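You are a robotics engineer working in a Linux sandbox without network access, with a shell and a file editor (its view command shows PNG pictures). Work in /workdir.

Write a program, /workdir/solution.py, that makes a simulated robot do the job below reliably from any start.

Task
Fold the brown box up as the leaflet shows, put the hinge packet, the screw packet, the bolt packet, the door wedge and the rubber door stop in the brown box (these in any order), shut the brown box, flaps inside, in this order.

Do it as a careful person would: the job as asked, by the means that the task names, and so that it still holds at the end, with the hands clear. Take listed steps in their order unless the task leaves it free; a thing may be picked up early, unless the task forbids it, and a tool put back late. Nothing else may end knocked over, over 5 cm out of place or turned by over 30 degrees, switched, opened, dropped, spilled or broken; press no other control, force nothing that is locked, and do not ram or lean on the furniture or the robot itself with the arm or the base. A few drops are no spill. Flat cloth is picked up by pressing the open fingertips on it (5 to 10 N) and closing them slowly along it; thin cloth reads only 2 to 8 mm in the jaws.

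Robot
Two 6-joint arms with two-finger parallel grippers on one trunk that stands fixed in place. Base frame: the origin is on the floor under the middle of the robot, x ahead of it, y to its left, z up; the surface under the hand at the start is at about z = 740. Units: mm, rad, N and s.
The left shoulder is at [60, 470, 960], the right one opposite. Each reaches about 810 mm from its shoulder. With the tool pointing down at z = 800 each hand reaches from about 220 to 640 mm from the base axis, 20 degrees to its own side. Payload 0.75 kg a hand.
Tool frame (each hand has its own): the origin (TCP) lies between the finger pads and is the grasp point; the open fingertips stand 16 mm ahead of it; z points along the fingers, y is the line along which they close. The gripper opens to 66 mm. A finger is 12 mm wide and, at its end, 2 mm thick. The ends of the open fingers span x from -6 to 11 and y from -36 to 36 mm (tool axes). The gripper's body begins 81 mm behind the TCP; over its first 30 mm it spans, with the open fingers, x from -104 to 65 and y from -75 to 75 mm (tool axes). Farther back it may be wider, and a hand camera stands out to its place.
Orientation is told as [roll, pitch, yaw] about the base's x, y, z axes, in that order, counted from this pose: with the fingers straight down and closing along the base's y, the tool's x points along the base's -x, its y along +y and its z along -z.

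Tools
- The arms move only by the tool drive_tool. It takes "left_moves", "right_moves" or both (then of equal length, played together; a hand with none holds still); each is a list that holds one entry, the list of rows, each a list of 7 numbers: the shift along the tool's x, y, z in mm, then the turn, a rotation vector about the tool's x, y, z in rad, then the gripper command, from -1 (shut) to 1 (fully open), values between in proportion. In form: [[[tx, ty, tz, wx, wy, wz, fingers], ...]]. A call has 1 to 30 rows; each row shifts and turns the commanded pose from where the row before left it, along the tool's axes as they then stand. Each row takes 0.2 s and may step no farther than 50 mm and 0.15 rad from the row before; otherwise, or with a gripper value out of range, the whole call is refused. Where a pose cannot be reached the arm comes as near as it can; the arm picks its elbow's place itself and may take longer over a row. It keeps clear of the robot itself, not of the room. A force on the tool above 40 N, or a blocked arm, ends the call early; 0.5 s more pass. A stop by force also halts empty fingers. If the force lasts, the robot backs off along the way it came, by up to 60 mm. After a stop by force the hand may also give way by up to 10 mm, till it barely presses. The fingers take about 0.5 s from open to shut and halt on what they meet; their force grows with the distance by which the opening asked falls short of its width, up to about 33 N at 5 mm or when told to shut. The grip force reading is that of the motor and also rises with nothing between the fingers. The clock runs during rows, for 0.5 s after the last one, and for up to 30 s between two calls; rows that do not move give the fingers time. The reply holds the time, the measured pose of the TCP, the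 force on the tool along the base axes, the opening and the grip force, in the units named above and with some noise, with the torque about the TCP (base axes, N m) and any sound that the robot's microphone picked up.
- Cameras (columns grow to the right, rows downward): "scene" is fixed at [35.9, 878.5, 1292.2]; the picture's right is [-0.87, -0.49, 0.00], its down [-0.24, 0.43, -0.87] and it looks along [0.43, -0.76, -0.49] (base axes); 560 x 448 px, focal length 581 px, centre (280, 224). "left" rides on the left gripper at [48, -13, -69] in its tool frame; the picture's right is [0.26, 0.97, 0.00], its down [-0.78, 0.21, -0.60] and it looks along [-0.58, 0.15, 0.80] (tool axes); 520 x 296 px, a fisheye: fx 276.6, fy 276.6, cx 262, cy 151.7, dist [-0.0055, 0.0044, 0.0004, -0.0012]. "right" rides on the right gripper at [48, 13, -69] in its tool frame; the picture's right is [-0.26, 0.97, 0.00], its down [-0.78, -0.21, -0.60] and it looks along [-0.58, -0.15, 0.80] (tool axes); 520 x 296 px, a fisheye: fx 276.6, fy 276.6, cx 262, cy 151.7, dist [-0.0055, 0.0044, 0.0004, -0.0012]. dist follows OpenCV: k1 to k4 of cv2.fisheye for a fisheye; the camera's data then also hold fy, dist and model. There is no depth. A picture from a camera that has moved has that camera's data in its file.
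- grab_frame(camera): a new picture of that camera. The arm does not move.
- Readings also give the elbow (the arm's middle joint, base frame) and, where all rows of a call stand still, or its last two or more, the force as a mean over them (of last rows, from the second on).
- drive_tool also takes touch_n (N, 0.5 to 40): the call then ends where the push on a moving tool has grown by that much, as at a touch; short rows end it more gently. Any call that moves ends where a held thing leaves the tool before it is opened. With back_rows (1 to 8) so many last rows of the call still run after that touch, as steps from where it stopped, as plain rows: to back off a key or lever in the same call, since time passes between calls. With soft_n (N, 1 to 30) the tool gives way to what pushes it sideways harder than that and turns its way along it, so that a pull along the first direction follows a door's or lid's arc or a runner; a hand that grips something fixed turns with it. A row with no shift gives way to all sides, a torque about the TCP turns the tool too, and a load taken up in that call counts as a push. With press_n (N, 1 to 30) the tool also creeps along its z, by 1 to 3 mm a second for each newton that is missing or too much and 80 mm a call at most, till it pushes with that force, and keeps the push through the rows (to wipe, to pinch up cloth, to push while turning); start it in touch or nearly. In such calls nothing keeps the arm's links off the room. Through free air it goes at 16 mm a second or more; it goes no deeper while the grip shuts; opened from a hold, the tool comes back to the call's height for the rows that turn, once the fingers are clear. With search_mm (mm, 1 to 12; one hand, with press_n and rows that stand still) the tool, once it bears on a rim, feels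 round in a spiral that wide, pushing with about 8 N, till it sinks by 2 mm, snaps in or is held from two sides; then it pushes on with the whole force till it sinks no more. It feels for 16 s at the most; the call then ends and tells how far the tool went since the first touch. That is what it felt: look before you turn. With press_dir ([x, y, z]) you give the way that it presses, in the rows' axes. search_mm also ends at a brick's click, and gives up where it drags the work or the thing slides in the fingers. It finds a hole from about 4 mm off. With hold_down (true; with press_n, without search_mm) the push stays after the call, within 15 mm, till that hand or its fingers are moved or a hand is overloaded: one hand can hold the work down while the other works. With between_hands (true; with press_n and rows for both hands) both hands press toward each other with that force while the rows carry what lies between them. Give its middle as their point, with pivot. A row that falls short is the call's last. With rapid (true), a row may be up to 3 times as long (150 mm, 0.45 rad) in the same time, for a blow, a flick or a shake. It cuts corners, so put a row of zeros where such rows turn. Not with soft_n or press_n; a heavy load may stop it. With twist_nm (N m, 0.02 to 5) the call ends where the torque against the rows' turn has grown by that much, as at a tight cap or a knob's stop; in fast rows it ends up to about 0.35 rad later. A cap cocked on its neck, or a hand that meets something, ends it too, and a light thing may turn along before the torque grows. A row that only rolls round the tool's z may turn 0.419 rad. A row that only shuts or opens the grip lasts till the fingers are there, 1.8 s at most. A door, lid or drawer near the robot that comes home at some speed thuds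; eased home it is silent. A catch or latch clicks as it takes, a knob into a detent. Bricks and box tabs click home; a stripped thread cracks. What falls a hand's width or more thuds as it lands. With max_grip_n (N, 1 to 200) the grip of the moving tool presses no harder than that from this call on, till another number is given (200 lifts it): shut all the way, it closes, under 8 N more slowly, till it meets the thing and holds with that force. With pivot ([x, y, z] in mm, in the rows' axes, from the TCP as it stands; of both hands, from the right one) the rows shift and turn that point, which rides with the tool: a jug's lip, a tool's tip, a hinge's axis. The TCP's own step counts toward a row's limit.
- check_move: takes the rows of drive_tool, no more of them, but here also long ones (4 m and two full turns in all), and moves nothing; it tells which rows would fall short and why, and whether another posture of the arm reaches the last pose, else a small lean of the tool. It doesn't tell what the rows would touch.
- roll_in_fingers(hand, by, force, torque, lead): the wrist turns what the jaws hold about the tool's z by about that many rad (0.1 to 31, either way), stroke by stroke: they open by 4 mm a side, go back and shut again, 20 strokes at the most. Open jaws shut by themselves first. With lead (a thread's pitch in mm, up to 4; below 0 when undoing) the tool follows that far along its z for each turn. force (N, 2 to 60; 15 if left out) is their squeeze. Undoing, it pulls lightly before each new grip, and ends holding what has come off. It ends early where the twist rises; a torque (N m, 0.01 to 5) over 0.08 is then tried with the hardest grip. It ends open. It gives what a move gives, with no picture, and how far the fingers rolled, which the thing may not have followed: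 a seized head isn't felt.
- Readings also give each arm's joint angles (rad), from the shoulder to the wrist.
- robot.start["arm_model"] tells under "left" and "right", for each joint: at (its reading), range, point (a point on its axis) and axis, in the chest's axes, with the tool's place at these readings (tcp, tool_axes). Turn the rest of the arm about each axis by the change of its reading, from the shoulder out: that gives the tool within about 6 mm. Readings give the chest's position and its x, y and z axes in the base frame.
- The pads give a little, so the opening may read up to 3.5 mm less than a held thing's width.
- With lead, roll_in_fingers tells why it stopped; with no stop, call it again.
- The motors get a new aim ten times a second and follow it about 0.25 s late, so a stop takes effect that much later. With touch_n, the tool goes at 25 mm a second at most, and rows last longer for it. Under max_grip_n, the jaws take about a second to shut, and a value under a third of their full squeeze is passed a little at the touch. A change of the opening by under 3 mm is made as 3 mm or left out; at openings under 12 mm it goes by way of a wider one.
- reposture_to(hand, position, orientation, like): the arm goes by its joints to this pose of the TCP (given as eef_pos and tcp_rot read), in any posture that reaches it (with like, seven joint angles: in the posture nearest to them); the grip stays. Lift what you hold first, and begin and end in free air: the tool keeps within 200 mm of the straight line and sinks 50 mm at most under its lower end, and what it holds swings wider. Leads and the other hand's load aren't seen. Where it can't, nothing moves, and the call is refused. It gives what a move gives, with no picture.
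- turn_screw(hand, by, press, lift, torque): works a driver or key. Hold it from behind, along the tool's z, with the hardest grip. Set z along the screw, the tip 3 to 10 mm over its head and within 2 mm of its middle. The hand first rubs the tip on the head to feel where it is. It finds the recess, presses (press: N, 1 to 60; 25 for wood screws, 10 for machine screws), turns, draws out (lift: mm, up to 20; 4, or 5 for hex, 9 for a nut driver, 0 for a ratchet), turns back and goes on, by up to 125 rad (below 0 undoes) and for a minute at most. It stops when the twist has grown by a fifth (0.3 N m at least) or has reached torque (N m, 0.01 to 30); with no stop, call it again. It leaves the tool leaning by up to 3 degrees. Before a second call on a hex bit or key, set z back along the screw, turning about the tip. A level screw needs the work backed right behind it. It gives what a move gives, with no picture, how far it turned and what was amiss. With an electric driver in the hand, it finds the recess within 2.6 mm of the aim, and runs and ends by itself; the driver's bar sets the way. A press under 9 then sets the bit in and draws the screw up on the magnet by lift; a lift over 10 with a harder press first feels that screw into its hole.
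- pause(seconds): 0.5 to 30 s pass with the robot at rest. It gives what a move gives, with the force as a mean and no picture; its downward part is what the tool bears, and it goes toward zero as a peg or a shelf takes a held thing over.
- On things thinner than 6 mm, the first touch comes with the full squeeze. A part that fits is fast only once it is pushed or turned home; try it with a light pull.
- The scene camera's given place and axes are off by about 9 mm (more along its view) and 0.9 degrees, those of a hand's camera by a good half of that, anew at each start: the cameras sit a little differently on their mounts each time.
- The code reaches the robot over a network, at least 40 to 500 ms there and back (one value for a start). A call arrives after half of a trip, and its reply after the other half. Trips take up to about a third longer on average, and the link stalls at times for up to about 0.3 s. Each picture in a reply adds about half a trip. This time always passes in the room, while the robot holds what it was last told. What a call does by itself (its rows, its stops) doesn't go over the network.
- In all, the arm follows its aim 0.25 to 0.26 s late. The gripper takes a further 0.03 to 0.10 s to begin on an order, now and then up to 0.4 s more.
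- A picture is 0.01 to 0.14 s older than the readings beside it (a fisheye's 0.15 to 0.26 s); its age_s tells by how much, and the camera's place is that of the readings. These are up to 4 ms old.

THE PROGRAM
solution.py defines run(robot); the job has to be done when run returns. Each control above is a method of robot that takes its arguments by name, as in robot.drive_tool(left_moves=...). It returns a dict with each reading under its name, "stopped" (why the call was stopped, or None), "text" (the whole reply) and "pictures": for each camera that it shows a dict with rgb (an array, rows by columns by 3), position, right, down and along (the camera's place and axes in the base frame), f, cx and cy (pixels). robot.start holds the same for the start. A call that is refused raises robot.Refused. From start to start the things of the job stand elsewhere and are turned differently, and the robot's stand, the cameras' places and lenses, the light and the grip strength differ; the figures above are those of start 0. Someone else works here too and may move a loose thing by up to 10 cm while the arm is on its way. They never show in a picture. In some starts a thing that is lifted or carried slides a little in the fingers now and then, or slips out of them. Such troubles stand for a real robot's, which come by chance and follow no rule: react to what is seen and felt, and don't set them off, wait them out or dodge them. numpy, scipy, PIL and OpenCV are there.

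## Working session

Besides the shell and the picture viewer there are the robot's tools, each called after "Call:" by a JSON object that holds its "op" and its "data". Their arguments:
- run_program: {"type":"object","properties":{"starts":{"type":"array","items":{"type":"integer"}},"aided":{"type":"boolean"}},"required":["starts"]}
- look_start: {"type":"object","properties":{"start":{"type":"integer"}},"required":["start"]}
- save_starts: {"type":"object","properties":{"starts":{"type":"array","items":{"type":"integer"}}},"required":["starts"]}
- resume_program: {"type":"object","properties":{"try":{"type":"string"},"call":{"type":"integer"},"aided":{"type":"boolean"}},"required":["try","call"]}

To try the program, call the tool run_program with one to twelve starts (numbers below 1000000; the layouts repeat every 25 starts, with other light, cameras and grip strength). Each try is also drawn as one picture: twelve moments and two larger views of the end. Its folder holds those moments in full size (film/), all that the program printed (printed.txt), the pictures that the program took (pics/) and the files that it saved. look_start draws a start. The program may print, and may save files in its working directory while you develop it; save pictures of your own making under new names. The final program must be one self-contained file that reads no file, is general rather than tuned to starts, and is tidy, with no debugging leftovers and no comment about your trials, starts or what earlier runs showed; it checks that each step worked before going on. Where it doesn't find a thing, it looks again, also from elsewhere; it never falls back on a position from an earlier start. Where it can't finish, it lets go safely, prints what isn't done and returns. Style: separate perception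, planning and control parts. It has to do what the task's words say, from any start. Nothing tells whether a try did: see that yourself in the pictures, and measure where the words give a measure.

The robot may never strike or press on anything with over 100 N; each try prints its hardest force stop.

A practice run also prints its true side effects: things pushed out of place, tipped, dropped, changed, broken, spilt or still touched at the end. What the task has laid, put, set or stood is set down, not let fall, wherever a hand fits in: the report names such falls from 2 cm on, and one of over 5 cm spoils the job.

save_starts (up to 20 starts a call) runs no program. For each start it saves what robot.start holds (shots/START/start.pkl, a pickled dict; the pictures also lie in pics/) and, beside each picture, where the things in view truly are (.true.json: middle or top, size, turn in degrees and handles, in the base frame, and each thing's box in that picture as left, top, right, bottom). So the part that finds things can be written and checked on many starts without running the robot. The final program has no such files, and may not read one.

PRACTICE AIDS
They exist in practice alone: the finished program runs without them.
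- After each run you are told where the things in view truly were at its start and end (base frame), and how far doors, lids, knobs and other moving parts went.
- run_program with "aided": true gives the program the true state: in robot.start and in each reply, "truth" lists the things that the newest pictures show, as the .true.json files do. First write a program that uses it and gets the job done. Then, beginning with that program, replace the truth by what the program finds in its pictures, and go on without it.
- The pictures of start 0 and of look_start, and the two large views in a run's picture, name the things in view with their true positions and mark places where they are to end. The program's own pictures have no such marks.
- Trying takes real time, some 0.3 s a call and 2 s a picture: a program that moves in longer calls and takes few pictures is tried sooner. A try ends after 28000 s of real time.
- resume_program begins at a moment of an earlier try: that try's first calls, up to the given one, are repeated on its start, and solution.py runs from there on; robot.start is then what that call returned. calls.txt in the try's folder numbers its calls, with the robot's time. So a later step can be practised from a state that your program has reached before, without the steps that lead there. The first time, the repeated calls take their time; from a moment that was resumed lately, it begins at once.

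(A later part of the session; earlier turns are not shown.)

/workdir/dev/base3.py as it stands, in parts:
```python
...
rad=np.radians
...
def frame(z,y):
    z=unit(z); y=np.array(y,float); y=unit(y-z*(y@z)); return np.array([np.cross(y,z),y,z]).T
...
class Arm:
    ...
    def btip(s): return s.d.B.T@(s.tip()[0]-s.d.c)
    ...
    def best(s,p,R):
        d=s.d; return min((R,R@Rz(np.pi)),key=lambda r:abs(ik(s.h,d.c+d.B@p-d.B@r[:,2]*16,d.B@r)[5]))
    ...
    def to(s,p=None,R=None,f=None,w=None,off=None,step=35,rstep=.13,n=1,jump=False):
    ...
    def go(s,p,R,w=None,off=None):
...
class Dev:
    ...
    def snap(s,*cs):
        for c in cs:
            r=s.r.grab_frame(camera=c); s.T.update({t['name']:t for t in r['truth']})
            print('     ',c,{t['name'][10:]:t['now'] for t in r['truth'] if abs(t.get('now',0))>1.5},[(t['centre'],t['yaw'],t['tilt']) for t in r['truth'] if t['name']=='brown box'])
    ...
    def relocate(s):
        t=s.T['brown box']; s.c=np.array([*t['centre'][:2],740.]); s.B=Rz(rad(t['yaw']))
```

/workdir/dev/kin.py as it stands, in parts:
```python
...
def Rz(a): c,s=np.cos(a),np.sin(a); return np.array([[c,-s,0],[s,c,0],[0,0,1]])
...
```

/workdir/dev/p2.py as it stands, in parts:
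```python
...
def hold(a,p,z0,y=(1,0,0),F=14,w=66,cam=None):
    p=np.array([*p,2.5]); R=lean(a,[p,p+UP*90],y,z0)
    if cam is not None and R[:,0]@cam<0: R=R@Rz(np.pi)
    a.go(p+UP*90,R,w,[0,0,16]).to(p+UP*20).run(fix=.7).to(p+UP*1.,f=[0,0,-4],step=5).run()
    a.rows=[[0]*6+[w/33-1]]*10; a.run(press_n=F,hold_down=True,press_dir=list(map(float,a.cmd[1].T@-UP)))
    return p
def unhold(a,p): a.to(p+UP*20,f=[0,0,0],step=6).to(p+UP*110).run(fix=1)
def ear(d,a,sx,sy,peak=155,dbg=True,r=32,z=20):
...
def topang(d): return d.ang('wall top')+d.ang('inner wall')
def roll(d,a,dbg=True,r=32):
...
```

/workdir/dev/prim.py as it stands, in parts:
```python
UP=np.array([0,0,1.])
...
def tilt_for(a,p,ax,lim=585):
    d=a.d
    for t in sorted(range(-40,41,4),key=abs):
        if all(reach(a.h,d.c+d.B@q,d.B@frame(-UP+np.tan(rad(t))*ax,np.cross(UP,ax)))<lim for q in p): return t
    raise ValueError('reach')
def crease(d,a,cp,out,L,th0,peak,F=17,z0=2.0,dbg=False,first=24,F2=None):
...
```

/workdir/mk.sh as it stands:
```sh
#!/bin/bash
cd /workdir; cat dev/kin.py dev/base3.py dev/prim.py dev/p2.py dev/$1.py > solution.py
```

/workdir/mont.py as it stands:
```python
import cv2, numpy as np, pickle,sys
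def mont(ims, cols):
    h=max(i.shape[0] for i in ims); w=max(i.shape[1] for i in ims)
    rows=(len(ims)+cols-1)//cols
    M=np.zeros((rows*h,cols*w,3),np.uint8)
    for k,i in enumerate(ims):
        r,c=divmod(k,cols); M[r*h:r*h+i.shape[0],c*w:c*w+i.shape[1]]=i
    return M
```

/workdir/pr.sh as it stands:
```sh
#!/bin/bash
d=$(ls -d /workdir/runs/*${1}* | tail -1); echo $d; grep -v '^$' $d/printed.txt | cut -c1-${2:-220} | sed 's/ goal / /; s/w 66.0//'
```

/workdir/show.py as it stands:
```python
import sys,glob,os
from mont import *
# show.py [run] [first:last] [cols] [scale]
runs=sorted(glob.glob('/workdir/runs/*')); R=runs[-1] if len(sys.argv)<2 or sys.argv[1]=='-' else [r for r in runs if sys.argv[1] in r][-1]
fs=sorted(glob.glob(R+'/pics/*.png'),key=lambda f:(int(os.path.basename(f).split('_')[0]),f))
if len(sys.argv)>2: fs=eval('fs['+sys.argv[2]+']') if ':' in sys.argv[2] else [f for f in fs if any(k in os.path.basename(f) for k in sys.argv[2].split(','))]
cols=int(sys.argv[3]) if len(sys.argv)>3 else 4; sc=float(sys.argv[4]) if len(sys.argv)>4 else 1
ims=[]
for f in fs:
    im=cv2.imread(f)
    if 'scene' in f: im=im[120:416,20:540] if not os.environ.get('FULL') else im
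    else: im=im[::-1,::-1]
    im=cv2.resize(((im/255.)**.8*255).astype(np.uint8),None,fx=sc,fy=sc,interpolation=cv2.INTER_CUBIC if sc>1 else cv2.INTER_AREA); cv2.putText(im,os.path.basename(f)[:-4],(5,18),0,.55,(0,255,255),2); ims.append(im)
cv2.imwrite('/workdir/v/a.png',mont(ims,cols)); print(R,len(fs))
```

Call:
{"op": "resume_program", "data": {"try": "031_start12", "call": 130, "aided": true}}

```text
start 12: the program ran to its end; ended at 326 s after 29 calls; force stops 0; side effects: none; picture: runs/033_start12/film.png
truly, at the start (base frame, mm): brown box middle [431.0, 67.0, 741.0], turned -178.0 degrees; hinge packet middle [657.0, 339.0, 749.0], turned -101.0 degrees; brown box inside top [431.0, 65.0, 743.0], turned -178.0 degrees; screw packet middle [329.0, 320.0, 750.0], turned 136.0 degrees; bolt packet middle [414.0, 432.0, 749.0], turned 146.0 degrees; door wedge middle [525.0, -393.0, 750.0], turned -71.0 degrees; rubber door stop middle [370.0, -334.0, 750.0], turned -156.0 degrees; brown box right back ear middle [305.0, -43.0, 741.0], turned to 0.0 degrees (shut 90.0, open 0.0); brown box right lid wing middle [319.0, -147.0, 741.0], turned to 0.0 degrees (shut 90.0, open 0.0); brown box back wall middle [436.0, -38.0, 741.0], turned to -0.0 degrees (shut 90.0, open 0.0); brown box wall top middle [426.0, 200.0, 741.0], turned to -0.0 degrees (shut 90.0, open 0.0); brown box front wall middle [427.0, 173.0, 741.0], turned to -0.0 degrees (shut 90.0, open 0.0); brown box inner wall middle [425.0, 227.0, 741.0], turned to -0.0 degrees (shut 90.0, open 0.0); brown box lid middle [439.0, -139.0, 741.0], turned to 0.0 degrees (shut 90.0, open 0.0); brown box right front ear middle [297.0, 169.0, 741.0], turned to -0.0 degrees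 (shut 90.0, open 0.0); brown box right side middle [301.0, 62.0, 741.0], turned to 0.0 degrees (shut 90.0, open 0.0)
truly, at the end (base frame, mm): brown box middle [412.0, -21.0, 741.0], turned 177.0 degrees; hinge packet middle [657.0, 339.0, 749.0], turned -101.0 degrees; brown box inside top [412.0, -23.0, 743.0], turned 177.0 degrees; screw packet middle [329.0, 320.0, 750.0], turned 136.0 degrees; bolt packet middle [414.0, 432.0, 749.0], turned 146.0 degrees; door wedge middle [525.0, -393.0, 750.0], turned -71.0 degrees; rubber door stop middle [367.0, -367.0, 750.0], turned -154.0 degrees; brown box inner wall middle [418.0, 80.0, 805.0], turned to 60.2 degrees (shut 90.0, open 0.0); brown box wall top middle [418.0, 92.0, 782.0], turned to 12.5 degrees (shut 90.0, open 0.0); brown box front wall middle [417.0, 75.0, 760.0], turned to 51.2 degrees (shut 90.0, open 0.0); brown box right front ear middle [336.0, 65.0, 769.0], turned to 82.1 degrees (shut 90.0, open 0.0); brown box left front ear middle [498.0, 57.0, 769.0], turned to 80.8 degrees (shut 90.0, open 0.0); brown box right back ear middle [324.0, -102.0, 768.0], turned to 75.0 degrees (shut 90.0, open 0.0); brown box left back ear middle [491.0, -110.0, 769.0], turned to 77.5 degrees (shut 90.0, open 0.0); brown box back wall middle [407.0, -127.0, 741.0], turned to 0.0 degrees (shut 90.0, open 0.0); brown box right side middle [303.0, -16.0, 766.0], turned to 83.5 degrees (shut 90.0, open 0.0)
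truly, parts that move: brown box right back ear turns from 90 (shut) to 0 (open) degrees: 0 at the start, 0 to 75.1 on the way, 75 at the end; brown box right lid wing turns from 90 (shut) to 0 (open) degrees: 0 at the start, 0 to 0.9 on the way, 0.9 at the end; brown box back wall turns from 90 (shut) to 0 (open) degrees: -0 at the start, -0 to 0.2 on the way, 0 at the end; brown box wall top turns from 90 (shut) to 0 (open) degrees: -0 at the start, -0 to 29.2 on the way, 12.5 at the end; brown box front wall turns from 90 (shut) to 0 (open) degrees: -0 at the start, -0 to 90.9 on the way, 51.2 at the end; brown box inner wall turns from 90 (shut) to 0 (open) degrees: -0 at the start, -0 to 106.5 on the way, 60.2 at the end; brown box lid turns from 90 (shut) to 0 (open) degrees: 0 at the start, 0 to 0 on the way, 0 at the end; brown box right front ear turns from 90 (shut) to 0 (open) degrees: -0 at the start, -0 to 93.2 on the way, 82.1 at the end
at [ -0.8  25.5 102.7] F [ 0.5  1.  -4.1] w 66.0 0.0
      scene {'inner wall': 60.2, 'wall top': 12.5, 'front wall': 51.2, 'right front ear': 82.1, 'left front ear': 80.8, 'right back ear': 75.0, 'left back ear': 77.5, 'right side': 83.5} [([412.0, -21.0, 741.0], 177.0, 0)]
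      right {'inner wall': 60.2, 'wall top': 12.5, 'front wall': 51.2, 'right front ear': 82.1, 'left front ear': 80.8, 'right back ear': 75.0, 'left back ear': 77.5, 'right side': 83.5} [([412.0, -21.0, 741.0], 177.0, 0)]
```

```bash
cd /workdir && grep -v '^$' runs/033*/printed.txt | cut -c1-330
```

```text
      left {'inner wall': 11.4, 'wall top': 4.4, 'right front ear': 76.3, 'left front ear': 76.1, 'right back ear': 75.1} [([403.0, -26.0, 742.0], 178.0, 0)]
l t 282.2 [  10.4 -161.5   86.3] at [  11.  -161.3   90.9] F [ 0.1  1.  -3.3] w 65.8 0.1
r t 282.2 [  4.5 190.9 157.3] at [  4.4 190.1 158.6] F [ 0.4 -0.1 -3.5] w 66.0 0.0
l t 283.5 [  11.  -231.3  140.9] at [   5.6 -233.2  141.7] F [-5.5  5.4 -1. ] w 65.8 0.1
r t 289.9 [-0.  25.  22.5] at [ 0.2 27.8 26.2] F [-1.   1.   2.2] w 66.0 0.1
r t 291.4 [-0.  25.   3.5] at [ 0.4 23.7  6.8] F [ 6.3  8.2 14.3] w 65.8 0.0
r t 294.1 [-0.  25.   3.5] at [-0.6 22.1  6.6] F [ 5.1  6.7 15.9] w 65.8 0.0
      left {'right back ear': 75.1, 'left back ear': 77.5, 'right side': 84.4, 'left side': 81.9, 'right front ear': 76.3, 'left front ear': 76.1, 'inner wall': 11.4} [([407.0, -20.0, 741.0], 178.0, 0)]
l t 297.5 [  -0.  -197.2   28. ] at [  -6.2 -197.4   30. ] F [0.3 1.4 2.1] w 9.2 0.1
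l t 300.2 [   0.  -174.2    3. ] at [  -2.2 -178.9    3.1] F [ 6.6 -7.   3.7] w 0.0 21.6
      left {'inner wall': 10.0, 'wall top': 3.4, 'right back ear': 75.1, 'left back ear': 77.5, 'right side': 84.4, 'left side': 81.9, 'right front ear': 76.3} [([408.0, -19.0, 741.0], 178.0, 0)]
l t 305.2 [ -0.  -56.   79.4] at [ -5.4 -61.6  81.6] F [ 6.6 -8.   1.9] w 65.5 0.1
      left {'inner wall': 33.0, 'wall top': 24.0, 'front wall': 78.5, 'right back ear': 75.1, 'left back ear': 77.5, 'right front ear': 86.7, 'left front ear': 86.4, 'right side': 78.8} [([412.0, -22.0, 741.0], 177.0, 0)]
l t 306.7 [  0.  -47.9  70.3] at [ -5.3 -49.6  76.2] F [ 4.9 -5.9  5.3] w 65.8 0.2
      left {'inner wall': 35.5, 'wall top': 25.5, 'front wall': 85.6, 'right back ear': 75.1, 'left back ear': 77.5, 'right front ear': 88.5, 'left front ear': 88.4, 'right side': 78.8} [([412.0, -22.0, 741.0], 177.0, 0)]
l t 308.9 [  0.  -43.   56.6] at [ -5.  -41.4  63.3] F [ 2.7 -4.8  4.8] w 53.8 0.1
      left {'inner wall': 48.2, 'wall top': 29.2, 'front wall': 89.1, 'right back ear': 75.1, 'right front ear': 92.3, 'left front ear': 92.3, 'left back ear': 77.5, 'right side': 78.9} [([412.0, -22.0, 741.0], 177.0, 0)]
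l t 310.4 [  0.  -43.9  42.2] at [ -5.1 -41.3  52.3] F [-1.2  2.1  7.5] w 42.3 0.4
      left {'inner wall': 69.1, 'wall top': 27.2, 'front wall': 87.3, 'left front ear': 89.9, 'right front ear': 89.9, 'right back ear': 75.1, 'left back ear': 77.5, 'right side': 79.7} [([412.0, -21.0, 741.0], 177.0, 0)]
l t 312.7 [ -0.  -53.4  26.1] at [ -5.4 -46.2  47.6] F [-1.   3.  19.5] w 33.6 6.5
      left {'inner wall': 79.1, 'wall top': 22.7, 'front wall': 90.9, 'right front ear': 93.2, 'left front ear': 93.2, 'right back ear': 75.1, 'left back ear': 77.5, 'right side': 80.5} [([412.0, -21.0, 741.0], 177.0, 0)]
l t 320.5 [ -0.  -69.5  17.4] at [ -6.3 -63.9  46.9] F [ 5.7 -5.7 25.5] w 15.0 27.8
      left {'wall top': 14.7, 'inner wall': 106.2, 'front wall': 90.7, 'right front ear': 91.3, 'left front ear': 91.3, 'right back ear': 75.1, 'left back ear': 77.5, 'right side': 82.6} [([412.0, -21.0, 741.0], 177.0, 0)]
      scene {'wall top': 14.7, 'inner wall': 106.5, 'front wall': 90.7, 'right front ear': 91.3, 'left front ear': 91.3, 'right back ear': 75.1, 'left back ear': 77.5, 'right side': 82.6} [([412.0, -21.0, 741.0], 177.0, 0)]
l t 323.0 [ -0.  -49.5 107.4] at [ -2.4 -51.8 102.9] F [-0.7  1.5 -3.6] w 50.1 0.0
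      left {'inner wall': 60.3, 'wall top': 12.5, 'right back ear': 75.1, 'left back ear': 77.5, 'front wall': 51.3, 'right side': 83.5, 'left side': 81.8, 'right front ear': 82.2} [([412.0, -21.0, 741.0], 177.0, 0)]
      scene {'inner wall': 60.3, 'wall top': 12.5, 'right back ear': 75.1, 'left back ear': 77.5, 'front wall': 51.3, 'right side': 83.5, 'left side': 81.8, 'right front ear': 82.2} [([412.0, -21.0, 741.0], 177.0, 0)]
r t 325.7 [ -0.   25.  112.5] at [ -0.8  25.5 102.7] F [ 0.5  1.  -4.1] w 66.0 0.0
      scene {'inner wall': 60.2, 'wall top': 12.5, 'front wall': 51.2, 'right front ear': 82.1, 'left front ear': 80.8, 'right back ear': 75.0, 'left back ear': 77.5, 'right side': 83.5} [([412.0, -21.0, 741.0], 177.0, 0)]
      right {'inner wall': 60.2, 'wall top': 12.5, 'front wall': 51.2, 'right front ear': 82.1, 'left front ear': 80.8, 'right back ear': 75.0, 'left back ear': 77.5, 'right side': 83.5} [([412.0, -21.0, 741.0], 177.0, 0)]
```

```bash
cd /workdir && ls runs/033*/pics | grep png; python3 show.py 033 0: 3 0.9
```

```text
168_left.png
169_left.png
175_left.png
179_left.png
181_left.png
183_left.png
185_left.png
187_left.png
189_left.png
192_left.png
193_scene.png
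195_left.png
196_scene.png
198_scene.png
199_right.png
/workdir/runs/033_start12 15
```

View /workdir/v/a.png

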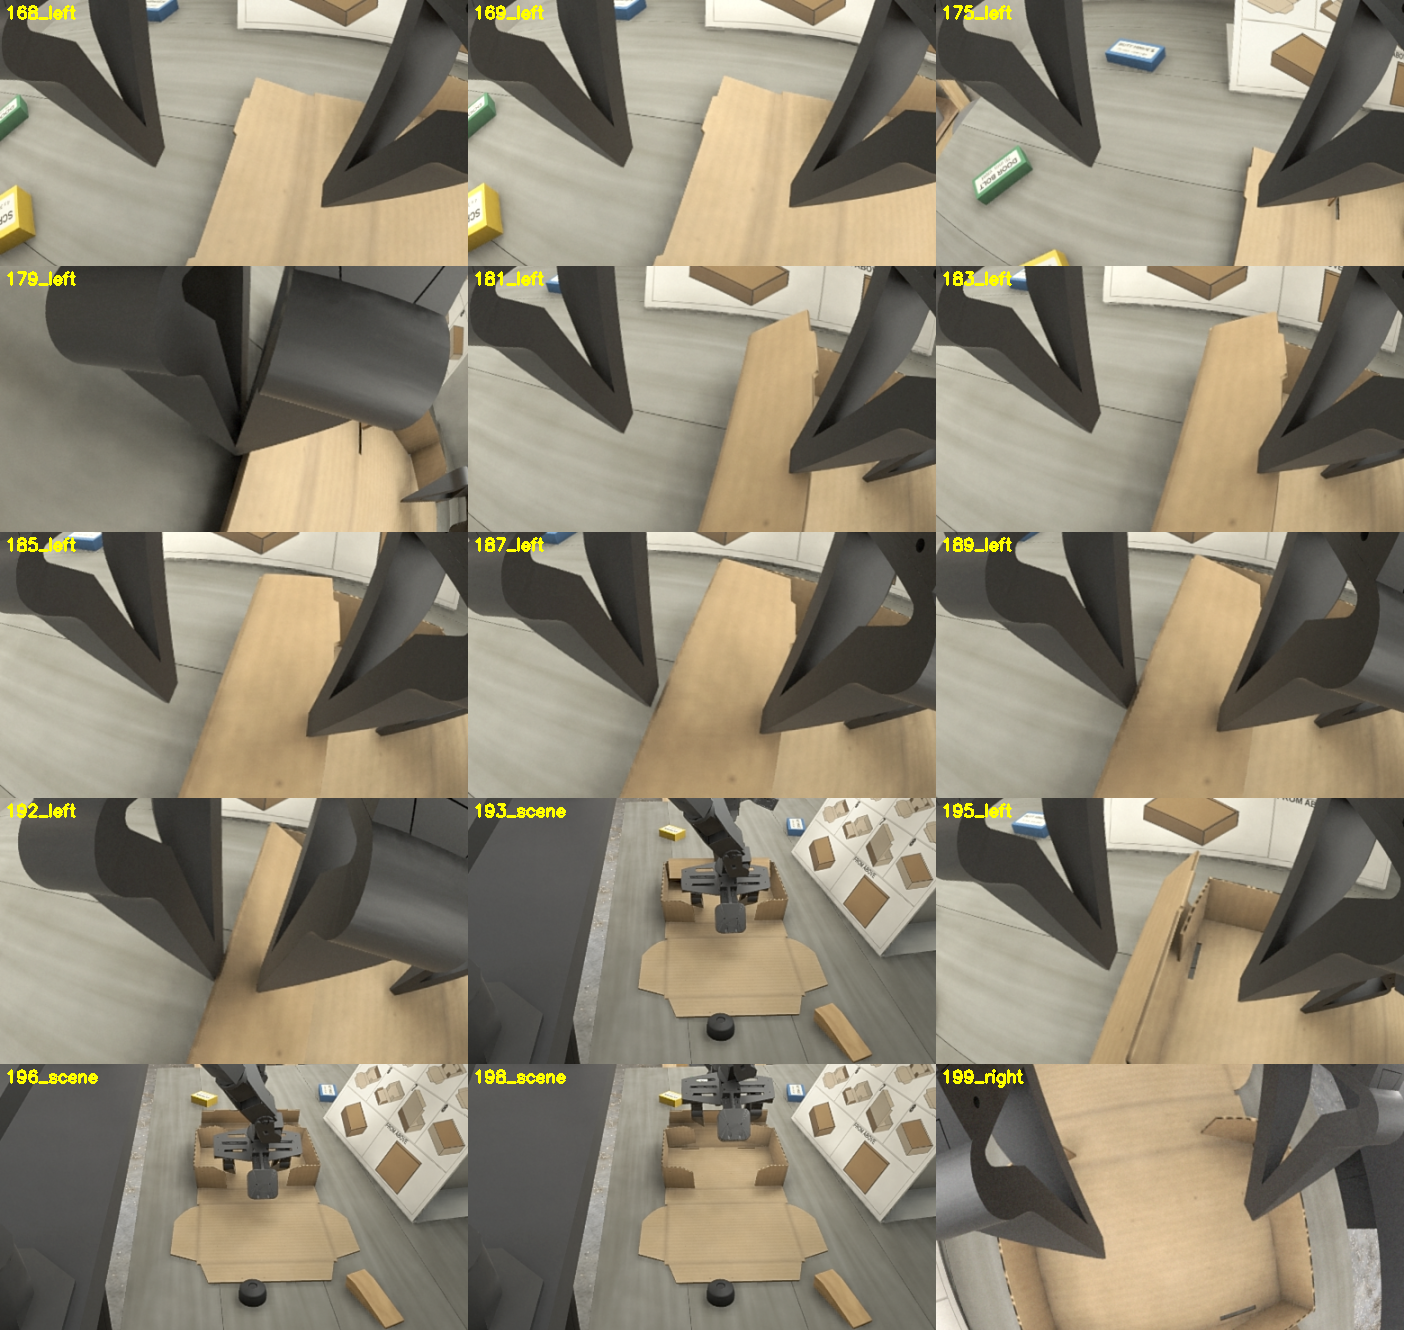

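```bash
cd /workdir && grep -n -E " 15[5-9]\.| 16[0-9]\." runs/031*/calls.txt; cat ps.sh; sed -n 1,12p runs/031*/calls.txt
```

```text
73:73 157.7 s drive_tool
74:74 157.8 s grab_frame
75:75 158.1 s grab_frame
76:76 158.4 s grab_frame
77:77 159.5 s drive_tool
78:78 162.2 s drive_tool
79:79 163.7 s drive_tool
80:80 166.4 s drive_tool
81:81 166.6 s grab_frame
#!/bin/bash
/workdir/pr.sh "$1" ${2:-210} | sed "s/'//g; s/, [a-z]* lid wing: 9[0-9.]*//g; s/, lid flap: 9[0-9.]*//; s/  */ /g"
1 5.2 s drive_tool
2 8.1 s drive_tool
3 8.3 s grab_frame
4 10.7 s drive_tool
5 13.8 s drive_tool
6 15.2 s drive_tool
7 17.9 s drive_tool
8 20.2 s drive_tool
9 20.4 s grab_frame
10 23.0 s drive_tool
11 24.4 s drive_tool
12 28.3 s drive_tool
```

```bash
cd /workdir && cat >> dev/p2.py <<'EOF'
def push(d,a,cp,out,L,th0,peak,r=34,M=.2,dbg=(),Fend=14):
    """outer finger sweeps a flap that already stands clear of the table up to peak"""
    out=np.array(out,float); cp=np.array(cp,float)+UP*1.4; ax=np.cross(out,UP)
    E=lambda t:out*np.cos(rad(t))+UP*np.sin(rad(t)); N=lambda t:E(t+90)
    def P(t):
        if t>=90: return cp+E(t)*r-N(t)*1.4
        c=cp+E(t)*L-N(t)*1.4; return c-UP*min(L-r,c[2]-1)
    ts=np.linspace(th0,peak,int((peak-th0)/6)+2)
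    tilt=tilt_for(a,[P(t)-out*33+UP*16 for t in ts]+[P(th0)-out*20+UP*90],ax)
    R=a.best(cp,frame(-UP+np.tan(rad(tilt))*ax,out)); sg=np.sign(R[:,1]@out); O=[0,33*sg,16]
    p=P(th0)+out*12; top=max(p[2]+20,L*np.sin(rad(th0))+15)
    print('push',cp,'tilt',tilt)
    a.go([p[0],p[1],top+30],R,66,O).to([p[0],p[1],top]).run(fix=.6).to(p,step=12).to(P(th0),step=6)
    for t in ts[1:]:
        F=min(1,(t-th0)/65)*M*1000/r+np.interp(t,[140,165],[0,Fend-M*1000/r])
        a.to(P(t),f=N(t)*F)
        if any(t-6<k<=t for k in dbg): a.run(a.h)
    a.to(n=3).run(a.h)
    for t in np.linspace(peak,105,8)[1:]: a.to(P(t),f=[0,0,0])
    a.to(P(95)+out*12).to(P(95)+out*12+UP*60).run(a.h,fix=.4)
EOF
cat > dev/e19.py <<'EOF'
def run(robot):
    d=Dev(robot,(394,70),-175); a=d.L; b=d.R; d.snap('left')
    for x in (a,b): x.to(x.btip()+UP*25)
    d.run(fix=1)
    p=hold(b,(0,125),[0,-.3,-1]); d.snap('left'); d.relocate()
    push(d,a,[106.55,-20,0],[1,0,0],48.2,84,170,dbg=(130,155)); d.relocate()
    push(d,a,[-106.55,-20,0],[-1,0,0],48.2,81,165,dbg=(130,155),Fend=10); d.relocate()
    unhold(b,p); d.snap('scene'); d.relocate()
    print('\n'*2000)
EOF
./mk.sh e19
```

```text
(no output)
```

Call:
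{"op": "resume_program", "data": {"try": "031_start12", "call": 75, "aided": true}}

```text
start 12: the program ran to its end; ended at 194 s after 26 calls; force stops 0; side effects: none; picture: runs/034_start12/film.png
truly, at the start (base frame, mm): brown box middle [431.0, 67.0, 741.0], turned -178.0 degrees; hinge packet middle [657.0, 339.0, 749.0], turned -101.0 degrees; brown box inside top [431.0, 65.0, 743.0], turned -178.0 degrees; screw packet middle [329.0, 320.0, 750.0], turned 136.0 degrees; bolt packet middle [414.0, 432.0, 749.0], turned 146.0 degrees; door wedge middle [525.0, -393.0, 750.0], turned -71.0 degrees; rubber door stop middle [370.0, -334.0, 750.0], turned -156.0 degrees; brown box right back ear middle [305.0, -43.0, 741.0], turned to 0.0 degrees (shut 90.0, open 0.0); brown box right lid wing middle [319.0, -147.0, 741.0], turned to 0.0 degrees (shut 90.0, open 0.0); brown box back wall middle [436.0, -38.0, 741.0], turned to -0.0 degrees (shut 90.0, open 0.0); brown box wall top middle [426.0, 200.0, 741.0], turned to -0.0 degrees (shut 90.0, open 0.0); brown box front wall middle [427.0, 173.0, 741.0], turned to -0.0 degrees (shut 90.0, open 0.0); brown box inner wall middle [425.0, 227.0, 741.0], turned to -0.0 degrees (shut 90.0, open 0.0); brown box lid middle [439.0, -139.0, 741.0], turned to 0.0 degrees (shut 90.0, open 0.0); brown box right front ear middle [297.0, 169.0, 741.0], turned to -0.0 degrees (shut 90.0, open 0.0); brown box right side middle [301.0, 62.0, 741.0], turned to 0.0 degrees (shut 90.0, open 0.0)
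truly, at the end (base frame, mm): brown box middle [394.0, 73.0, 742.0], turned -175.0 degrees; hinge packet middle [657.0, 339.0, 749.0], turned -101.0 degrees; brown box inside top [394.0, 72.0, 743.0], turned -175.0 degrees; screw packet middle [329.0, 320.0, 750.0], turned 136.0 degrees; bolt packet middle [414.0, 432.0, 749.0], turned 146.0 degrees; door wedge middle [525.0, -393.0, 750.0], turned -71.0 degrees; rubber door stop middle [370.0, -334.0, 750.0], turned -156.0 degrees; brown box left side middle [503.0, 83.0, 766.0], turned to 83.3 degrees (shut 90.0, open 0.0); brown box back wall middle [403.0, -32.0, 742.0], turned to -0.0 degrees (shut 90.0, open 0.0); brown box left front ear middle [495.0, 190.0, 765.0], turned to -3.0 degrees (shut 90.0, open 0.0); brown box lid middle [412.0, -132.0, 741.0], turned to 0.0 degrees (shut 90.0, open 0.0); brown box left back ear middle [514.0, -22.0, 765.0], turned to -3.5 degrees (shut 90.0, open 0.0); brown box right back ear middle [290.0, -41.0, 765.0], turned to -12.9 degrees (shut 90.0, open 0.0); brown box front wall middle [385.0, 179.0, 742.0], turned to 0.0 degrees (shut 90.0, open 0.0); brown box wall top middle [382.0, 206.0, 742.0], turned to 0.0 degrees (shut 90.0, open 0.0); brown box left lid wing middle [532.0, -125.0, 742.0], turned to 0.4 degrees (shut 90.0, open 0.0)
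truly, parts that move: brown box right back ear turns from 90 (shut) to 0 (open) degrees: 0 at the start, -28.9 to 0 on the way, -12.9 at the end; brown box right lid wing turns from 90 (shut) to 0 (open) degrees: 0 at the start, 0 to 0.5 on the way, 0.5 at the end; brown box back wall turns from 90 (shut) to 0 (open) degrees: -0 at the start, -0.1 to -0 on the way, -0 at the end; brown box wall top turns from 90 (shut) to 0 (open) degrees: -0 at the start, -0 to -0 on the way, 0 at the end; brown box front wall turns from 90 (shut) to 0 (open) degrees: -0 at the start, -0 to 0.1 on the way, 0 at the end; brown box inner wall turns from 90 (shut) to 0 (open) degrees: -0 at the start, -0 to -0 on the way, -0 at the end; brown box lid turns from 90 (shut) to 0 (open) degrees: 0 at the start, 0 to 0.1 on the way, 0 at the end; brown box right front ear turns from 90 (shut) to 0 (open) degrees: -0 at the start, -28.7 to -0 on the way, -12.8 at the end
ar': -12.9} [([394.0, 74.0, 741.0], -175.0, 0)]
l t 191.8 [-117.   -20.    95.4] at [-117.5  -20.1   89.5] F [ 0.9  0.9 -3.3] w 65.8 0.0
      left {'left side': 83.3, 'left back ear': -3.5, 'right back ear': -12.9, 'left front ear': -3.0} [([394.0, 74.0, 742.0], -175.0, 0)]
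r t 194.1 [ -0.  125.  112.5] at [  0.5 124.  105.8] F [-0.7  0.9 -3.4] w 66.0 0.0
      scene {'left side': 83.3, 'left front ear': -3.0, 'left back ear': -3.5, 'right back ear': -12.9} [([394.0, 73.0, 742.0], -175.0, 0)]
```

```bash
cd /workdir && ./ps.sh - 300 2>/dev/null | head -0; grep -v '^$' runs/034*/printed.txt | sed "s/'//g; s/  */ /g" | cut -c1-300
```

```text
 left {right side: 84.0, right front ear: -10.6, right back ear: -10.7, left side: 81.2} [([394.0, 70.0, 741.0], -175.0, 0)]
l t 159.5 [ 95.5 -21.9 86.6] at [ 94.1 -20.2 93. ] F [ 0.1 -0.1 -2.6] w 65.8 0.0
r t 159.5 [ 61.7 398.5 189.5] at [ 64.5 398.9 192.5] F [ 0.7 0.2 -3.5] w 66.0 0.0
r t 162.2 [ -0. 125. 22.5] at [ -1.3 130.1 18.7] F [-1.1 0.7 2.1] w 66.0 0.0
r t 163.7 [ -0. 125. 3.5] at [ -0.5 126.4 8.1] F [ 7.7 8.2 18.7] w 65.5 0.1
r t 166.4 [ -0. 125. 3.5] at [ -0.7 126.2 8.1] F [ 8. 8.4 16.4] w 65.5 0.1
 left {right side: 84.0, left back ear: -3.6, right back ear: -10.7, right front ear: -10.6} [([395.0, 72.0, 742.0], -175.0, 0)]
push [106.5 -20. 1.4] tilt 0
l t 167.8 [125. -20. 62.9] at [122.5 -17.5 65.3] F [-0.3 0.9 2.1] w 65.8 0.2
l t 171.5 [ 83.2 -20. 26.2] at [ 81.1 -20.3 27.8] F [ 6.1 -5. 4.6] w 66.0 0.8
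 left {right side: 133.5, right back ear: -10.7, right front ear: -10.6, left back ear: -3.6} [([396.0, 73.0, 741.0], -176.0, 0)]
l t 173.2 [ 75.4 -20. 15.1] at [ 75.9 -19.9 21.5] F [ 12.2 -12.6 21.7] w 66.0 0.7
 left {right side: 144.8, right back ear: -17.4, right front ear: -17.3, left back ear: -3.6} [([396.0, 73.0, 741.0], -176.0, 0)]
l t 175.2 [ 73.3 -20. 8.7] at [ 74.3 -19.6 19. ] F [ 9.9 -10.9 28.4] w 65.8 0.7
 left {right side: 149.0, right front ear: -28.7, right back ear: -28.9, left back ear: -3.6} [([396.0, 73.0, 741.0], -176.0, 0)]
l t 178.8 [117. -20. 95.4] at [119. -19.7 95.2] F [-1.4 0.9 -3.9] w 65.8 0.1
 left {right side: 87.0, left back ear: -3.6, right back ear: -12.9, right front ear: -12.8} [([396.0, 73.0, 742.0], -176.0, 0)]
push [-106.5 -20. 1.4] tilt 0
l t 180.9 [-127.5 -20. 62.6] at [-128.9 -23.1 63.5] F [ 3.2 -2.3 2.3] w 65.8 0.0
l t 184.6 [-85.1 -20. 27.8] at [-82.5 -19.9 23. ] F [-9.9 5.2 -2. ] w 66.0 1.0
 left {left side: 135.5, left back ear: -3.6, left front ear: -3.3, right back ear: -12.9} [([395.0, 73.0, 741.0], -175.0, 0)]
l t 186.6 [-75.2 -20. 14.7] at [-79.2 -20.1 21. ] F [-8.1 4.5 10.7] w 66.0 0.2
 left {left side: 140.3, left back ear: -7.8, left front ear: -7.6, right back ear: -12.9} [([394.0, 74.0, 741.0], -175.0, 0)]
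l t 188.4 [-74.1 -20. 11.6] at [-78.5 -20.1 19.7] F [-4.1 -1.1 14.5] w 66.0 1.3
 left {left side: 142.9, left back ear: -14.2, left front ear: -13.9, right back ear: -12.9} [([394.0, 74.0, 741.0], -175.0, 0)]
l t 191.8 [-117. -20. 95.4] at [-117.5 -20.1 89.5] F [ 0.9 0.9 -3.3] w 65.8 0.0
 left {left side: 83.3, left back ear: -3.5, right back ear: -12.9, left front ear: -3.0} [([394.0, 74.0, 742.0], -175.0, 0)]
r t 194.1 [ -0. 125. 112.5] at [ 0.5 124. 105.8] F [-0.7 0.9 -3.4] w 66.0 0.0
 scene {left side: 83.3, left front ear: -3.0, left back ear: -3.5, right back ear: -12.9} [([394.0, 73.0, 742.0], -175.0, 0)]
```

```bash
cd /workdir && cat >> dev/p2.py <<'EOF'
def drag(d,a,p,y,c,yaw):
    p=np.array(p,float); R=a.best(p,frame(-UP,y))
    a.go(p+UP*70,R,40,[0,0,16]).to(p+UP*40).run(fix=.6).to(p,step=15).to(w=0,n=3).to(n=2).run(max_grip_n=200)
    c1=np.array([*c,740.]); dy=(rad(yaw)-np.arctan2(d.B[1,0],d.B[0,0])+np.pi)%(2*np.pi)-np.pi; n=int(max(np.linalg.norm(c1-d.c),abs(dy)*200)/15)+1; dc=(c1-d.c)/n
    for k in range(n):
        d.c=d.c+dc; d.B=Rz(dy/n)@d.B; a.to(p,R)
    a.to(n=2).to(w=40,n=2).to(p+UP*70).run(a.h,fix=.4); d.relocate()
EOF
cat > dev/e20.py <<'EOF'
def run(robot):
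    d=Dev(robot,(394,73),-175); a=d.L; b=d.R; d.snap('left')
    for x in (a,b): x.to(x.btip()+UP*25)
    d.run(fix=1)
    p=hold(b,(0,125),[0,-.3,-1]); d.snap('left'); d.relocate()
    push(d,a,[106.55,-20,0],[1,0,0],48.2,87,170,r=41,Fend=20); d.relocate()
    push(d,a,[-106.55,-20,0],[-1,0,0],48.2,83,170,r=41,Fend=20); d.relocate()
    ear(d,a,1,-1,152,False); d.relocate(); ear(d,a,-1,-1,152,False)
    unhold(b,p); d.snap('scene'); d.relocate()
    b.to([0,250,130]); d.run(fix=.5)
    drag(d,a,[106.55,0,25],[1,0,0],(395,-20),180)
    p=hold(a,(0,-115),[0,.3,-1]); d.snap('right'); d.relocate()
    ear(d,b,1,1,152,False); d.relocate(); ear(d,b,-1,1,152,False)
    unhold(a,p); b.go([0,250,130],b.best(np.array([0,200,130]),frame(-UP,[1,0,0])),66); d.run('scene','left'); d.relocate()
    drag(d,a,[106.55,0,25],[1,0,0],(400,30),180)
    for k in range(2):
        crease(d,a,[0,-132,0],[0,-1,0],49,topang(d)*.95,130,first=38); d.relocate()
    a.to(a.btip()+[0,-70,50]).run()
    p=hold(b,(0,25),[0,-.6,-1],F=16,cam=[0,-1,0]); d.snap('left'); d.relocate()
    roll(d,a)
    unhold(b,p); d.snap('scene','right')
    print('\n'*2000)
EOF
./mk.sh e20; tail -1 runs/034*/calls.txt
cat > pp.sh <<'EOF'
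#!/bin/bash
r=$(ls -d /workdir/runs/${1:-*}* | tail -1); grep -v '^$' $r/printed.txt | sed "s/'//g; s/  */ /g; s/\.0\([,]\|\]\)/\1/g; s/right/R/g; s/left/L/g; s/front/f/g; s/back/b/g; s/ ear/e/g; s/ wall//g" | cut -c1-${2:-220}
EOF
chmod +x pp.sh
```

```text
101 194.3 s grab_frame
```

Call:
{"op": "resume_program", "data": {"try": "034_start12", "call": 100, "aided": true}}

```text
start 12: the program ran to its end; ended at 209 s after 11 calls; force stops 1, the hardest at 40 N; side effects: kit box lid is still touched; kit box right side is still touched; picture: runs/035_start12/film.png
truly, at the start (base frame, mm): brown box middle [431.0, 67.0, 741.0], turned -178.0 degrees; hinge packet middle [657.0, 339.0, 749.0], turned -101.0 degrees; brown box inside top [431.0, 65.0, 743.0], turned -178.0 degrees; screw packet middle [329.0, 320.0, 750.0], turned 136.0 degrees; bolt packet middle [414.0, 432.0, 749.0], turned 146.0 degrees; door wedge middle [525.0, -393.0, 750.0], turned -71.0 degrees; rubber door stop middle [370.0, -334.0, 750.0], turned -156.0 degrees; brown box right back ear middle [305.0, -43.0, 741.0], turned to 0.0 degrees (shut 90.0, open 0.0); brown box right lid wing middle [319.0, -147.0, 741.0], turned to 0.0 degrees (shut 90.0, open 0.0); brown box back wall middle [436.0, -38.0, 741.0], turned to -0.0 degrees (shut 90.0, open 0.0); brown box wall top middle [426.0, 200.0, 741.0], turned to -0.0 degrees (shut 90.0, open 0.0); brown box front wall middle [427.0, 173.0, 741.0], turned to -0.0 degrees (shut 90.0, open 0.0); brown box inner wall middle [425.0, 227.0, 741.0], turned to -0.0 degrees (shut 90.0, open 0.0); brown box lid middle [439.0, -139.0, 741.0], turned to 0.0 degrees (shut 90.0, open 0.0); brown box right front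 ear middle [297.0, 169.0, 741.0], turned to -0.0 degrees (shut 90.0, open 0.0); brown box right side middle [301.0, 62.0, 741.0], turned to 0.0 degrees (shut 90.0, open 0.0)
truly, at the end (base frame, mm): brown box middle [396.0, 74.0, 741.0], turned -175.0 degrees; hinge packet middle [657.0, 339.0, 749.0], turned -101.0 degrees; brown box inside top [396.0, 72.0, 743.0], turned -175.0 degrees; screw packet middle [329.0, 320.0, 750.0], turned 136.0 degrees; bolt packet middle [414.0, 432.0, 749.0], turned 146.0 degrees; door wedge middle [525.0, -393.0, 750.0], turned -71.0 degrees; rubber door stop middle [370.0, -334.0, 750.0], turned -156.0 degrees; brown box back wall middle [405.0, -32.0, 741.0], turned to -0.0 degrees (shut 90.0, open 0.0); brown box right side middle [310.0, 66.0, 755.0], turned to 146.2 degrees (shut 90.0, open 0.0); brown box lid middle [415.0, -132.0, 741.0], turned to 0.0 degrees (shut 90.0, open 0.0); brown box right back ear middle [312.0, -37.0, 764.0], turned to -25.4 degrees (shut 90.0, open 0.0); brown box right front ear middle [293.0, 169.0, 765.0], turned to -25.1 degrees (shut 90.0, open 0.0); brown box front wall middle [386.0, 179.0, 742.0], turned to 0.2 degrees (shut 90.0, open 0.0); brown box left back ear middle [516.0, -21.0, 765.0], turned to -3.5 degrees (shut 90.0, open 0.0); brown box wall top middle [383.0, 206.0, 742.0], turned to 0.0 degrees (shut 90.0, open 0.0); brown box right lid wing middle [295.0, -146.0, 742.0], turned to 0.4 degrees (shut 90.0, open 0.0)
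truly, parts that move: brown box right back ear turns from 90 (shut) to 0 (open) degrees: 0 at the start, -28.9 to 0 on the way, -25.4 at the end; brown box right lid wing turns from 90 (shut) to 0 (open) degrees: 0 at the start, 0 to 0.5 on the way, 0.4 at the end; brown box back wall turns from 90 (shut) to 0 (open) degrees: -0 at the start, -0.1 to -0 on the way, -0 at the end; brown box wall top turns from 90 (shut) to 0 (open) degrees: -0 at the start, -0 to -0 on the way, 0 at the end; brown box front wall turns from 90 (shut) to 0 (open) degrees: -0 at the start, -0 to 0.2 on the way, 0.2 at the end; brown box inner wall turns from 90 (shut) to 0 (open) degrees: -0 at the start, -0 to -0 on the way, -0 at the end; brown box lid turns from 90 (shut) to 0 (open) degrees: 0 at the start, 0 to 0.1 on the way, 0 at the end; brown box right front ear turns from 90 (shut) to 0 (open) degrees: -0 at the start, -28.7 to -0 on the way, -25.1 at the end
readings are from after the stop) (hand on the other arm); the comm
      left {'right side': 146.4, 'right back ear': -25.2, 'right front ear': -25.0, 'left back ear': -3.5} [([396.0, 74.0, 741.0], -175.0, 0)]
      right {'right side': 146.3, 'right back ear': -25.3, 'right front ear': -25.1, 'left back ear': -3.5} [([396.0, 74.0, 741.0], -175.0, 0)]
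      scene {'right side': 146.3, 'right back ear': -25.4, 'right front ear': -25.1, 'left back ear': -3.5} [([396.0, 74.0, 741.0], -175.0, 0)]
```

```bash
cd /workdir && ./pp.sh | grep -E "\{|STOP|stop"
```

```text
 L {L side: 83.3, L fe: -3, L be: -3.5, R be: -12.9} [([394, 73, 742], -175, 0)]
 L {L be: -3.5, R be: -12.9, L side: 83.3, L fe: -3, R side: 86.9} [([394, 74, 742], -175, 0)]
l t 208.4 [ 66.4 -20. 9.9] at [ 72.1 -15.9 23. ] F [1.6 0.3 4.8] w 66.0 1.2 (stopped in row 23 (L hand), the force on the tool passed its limit at 40 N (the readings are from after the stop) (hand on the other arm); the 
STOP stopped in row 23 (L hand): the force on the tool passed its limit at 40 N (the readings are from after the stop) (hand on the other arm); the comm
 L {R side: 146.4, R be: -25.2, R fe: -25, L be: -3.5} [([396, 74, 741], -175, 0)]
 R {R side: 146.3, R be: -25.3, R fe: -25.1, L be: -3.5} [([396, 74, 741], -175, 0)]
 scene {R side: 146.3, R be: -25.4, R fe: -25.1, L be: -3.5} [([396, 74, 741], -175, 0)]
```

```bash
cd /workdir && sed -i 's/p=hold(b,(0,125),\[0,-.3,-1\])/p=hold(b,(0,150),[0,-.4,-1],cam=[0,-1,0])/; s/p=hold(a,(0,-115),\[0,.3,-1\])/p=hold(a,(0,-115),[0,.4,-1],cam=[0,1,0])/; s/106.55,-20,0/106.55,-30,0/' dev/e20.py && ./mk.sh e20
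```

```text
(no output)
```

Call:
{"op": "resume_program", "data": {"try": "034_start12", "call": 100, "aided": true}}

```text
start 12: the program ran to its end; ended at 214 s after 11 calls; force stops 1, the hardest at 40 N; side effects: kit box lid is still touched; kit box right side is still touched; picture: runs/036_start12/film.png
truly, at the start (base frame, mm): brown box middle [431.0, 67.0, 741.0], turned -178.0 degrees; hinge packet middle [657.0, 339.0, 749.0], turned -101.0 degrees; brown box inside top [431.0, 65.0, 743.0], turned -178.0 degrees; screw packet middle [329.0, 320.0, 750.0], turned 136.0 degrees; bolt packet middle [414.0, 432.0, 749.0], turned 146.0 degrees; door wedge middle [525.0, -393.0, 750.0], turned -71.0 degrees; rubber door stop middle [370.0, -334.0, 750.0], turned -156.0 degrees; brown box right back ear middle [305.0, -43.0, 741.0], turned to 0.0 degrees (shut 90.0, open 0.0); brown box right lid wing middle [319.0, -147.0, 741.0], turned to 0.0 degrees (shut 90.0, open 0.0); brown box back wall middle [436.0, -38.0, 741.0], turned to -0.0 degrees (shut 90.0, open 0.0); brown box wall top middle [426.0, 200.0, 741.0], turned to -0.0 degrees (shut 90.0, open 0.0); brown box front wall middle [427.0, 173.0, 741.0], turned to -0.0 degrees (shut 90.0, open 0.0); brown box inner wall middle [425.0, 227.0, 741.0], turned to -0.0 degrees (shut 90.0, open 0.0); brown box lid middle [439.0, -139.0, 741.0], turned to 0.0 degrees (shut 90.0, open 0.0); brown box right front ear middle [297.0, 169.0, 741.0], turned to -0.0 degrees (shut 90.0, open 0.0); brown box right side middle [301.0, 62.0, 741.0], turned to 0.0 degrees (shut 90.0, open 0.0)
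truly, at the end (base frame, mm): brown box middle [399.0, 78.0, 741.0], turned -175.0 degrees; hinge packet middle [657.0, 339.0, 749.0], turned -101.0 degrees; brown box inside top [399.0, 76.0, 743.0], turned -175.0 degrees; screw packet middle [329.0, 320.0, 750.0], turned 136.0 degrees; door wedge middle [525.0, -393.0, 750.0], turned -71.0 degrees; rubber door stop middle [370.0, -334.0, 750.0], turned -156.0 degrees; brown box lid middle [418.0, -128.0, 741.0], turned to 0.0 degrees (shut 90.0, open 0.0); brown box back wall middle [408.0, -28.0, 741.0], turned to -0.0 degrees (shut 90.0, open 0.0); brown box right side middle [313.0, 70.0, 754.0], turned to 148.0 degrees (shut 90.0, open 0.0); brown box front wall middle [389.0, 183.0, 742.0], turned to 0.1 degrees (shut 90.0, open 0.0); brown box right front ear middle [296.0, 173.0, 766.0], turned to -28.7 degrees (shut 90.0, open 0.0); brown box right back ear middle [315.0, -32.0, 765.0], turned to -28.9 degrees (shut 90.0, open 0.0); brown box wall top middle [387.0, 210.0, 742.0], turned to 0.0 degrees (shut 90.0, open 0.0); brown box right lid wing middle [298.0, -142.0, 742.0], turned to 0.4 degrees (shut 90.0, open 0.0); brown box left back ear middle [519.0, -17.0, 765.0], turned to -3.5 degrees (shut 90.0, open 0.0); brown box left lid wing middle [538.0, -120.0, 742.0], turned to 0.4 degrees (shut 90.0, open 0.0)
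truly, parts that move: brown box right back ear turns from 90 (shut) to 0 (open) degrees: 0 at the start, -28.9 to 0 on the way, -28.9 at the end; brown box right lid wing turns from 90 (shut) to 0 (open) degrees: 0 at the start, 0 to 0.5 on the way, 0.4 at the end; brown box back wall turns from 90 (shut) to 0 (open) degrees: -0 at the start, -0.1 to -0 on the way, -0 at the end; brown box wall top turns from 90 (shut) to 0 (open) degrees: -0 at the start, -0 to -0 on the way, 0 at the end; brown box front wall turns from 90 (shut) to 0 (open) degrees: -0 at the start, -0 to 0.1 on the way, 0.1 at the end; brown box inner wall turns from 90 (shut) to 0 (open) degrees: -0 at the start, -0 to -0 on the way, -0 at the end; brown box lid turns from 90 (shut) to 0 (open) degrees: 0 at the start, 0 to 0.1 on the way, 0 at the end; brown box right front ear turns from 90 (shut) to 0 (open) degrees: -0 at the start, -28.7 to -0 on the way, -28.7 at the end
readings are from after the stop); the commanded pose is now the me
      left {'right side': 148.1, 'right front ear': -28.7, 'right back ear': -28.9, 'left back ear': -3.5} [([399.0, 78.0, 741.0], -175.0, 0)]
      right {'right side': 148.1, 'right front ear': -28.7, 'right back ear': -28.9, 'left back ear': -3.5} [([399.0, 78.0, 741.0], -175.0, 0)]
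      scene {'right side': 148.0, 'right front ear': -28.7, 'right back ear': -28.9, 'left back ear': -3.5} [([399.0, 78.0, 741.0], -175.0, 0)]
```

```bash
cd /workdir && ./pp.sh | grep -E "\{|STOP|stop|Err" ; ./pp.sh | sed -n 8,18p
```

```text
 L {L side: 83.3, L fe: -3, L be: -3.5, R be: -12.9} [([394, 73, 742], -175, 0)]
 L {R be: -12.9, L side: 83.3, L be: -3.5, L fe: -3.0} [([397, 77, 742], -175, 0)]
l t 213.4 [ 66.4 -30. 9.9] at [ 68.4 -30.3 23.4] F [ 2. -1.1 5.6] w 66.0 1.0 (stopped in row 23 (L hand), the force on the tool passed its limit at 40 N (the readings are from after the stop); the commanded pose is now t
STOP stopped in row 23 (L hand): the force on the tool passed its limit at 40 N (the readings are from after the stop); the commanded pose is now the me
 L {R side: 148.1, R fe: -28.7, R be: -28.9, L be: -3.5} [([399, 78, 741], -175, 0)]
 R {R side: 148.1, R fe: -28.7, R be: -28.9, L be: -3.5} [([399, 78, 741], -175, 0)]
 scene {R side: 148, R fe: -28.7, R be: -28.9, L be: -3.5} [([399, 78, 741], -175, 0)]
push [106.5 -30. 1.4] tilt 0
l t 208.2 [122.5 -30. 63.1] at [122. -30.6 66.8] F [-1.8 0.9 2.2] w 65.8 0.0
l t 213.4 [ 66.4 -30. 9.9] at [ 68.4 -30.3 23.4] F [ 2. -1.1 5.6] w 66.0 1.0 (stopped in row 23 (L hand), the force on the tool passed its limit at 40 N (the readings are from after the stop); the commanded pose is now t
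STOP stopped in row 23 (L hand): the force on the tool passed its limit at 40 N (the readings are from after the stop); the commanded pose is now the me
 L {R side: 148.1, R fe: -28.7, R be: -28.9, L be: -3.5} [([399, 78, 741], -175, 0)]
 R {R side: 148.1, R fe: -28.7, R be: -28.9, L be: -3.5} [([399, 78, 741], -175, 0)]
 scene {R side: 148, R fe: -28.7, R be: -28.9, L be: -3.5} [([399, 78, 741], -175, 0)]
```

```bash
cd /workdir && python3 - <<'EOF'
s=open('dev/e20.py').read()
s=s.replace("    push(d,a,[106.55,-30,0],[1,0,0],48.2,87,170,r=41,Fend=20); d.relocate()\n","")
s=s.replace("83,170,r=41,Fend=20","83,160,r=40,Fend=15")
open('dev/e20.py','w').write(s)
EOF
./mk.sh e20
```

```text
(no output)
```

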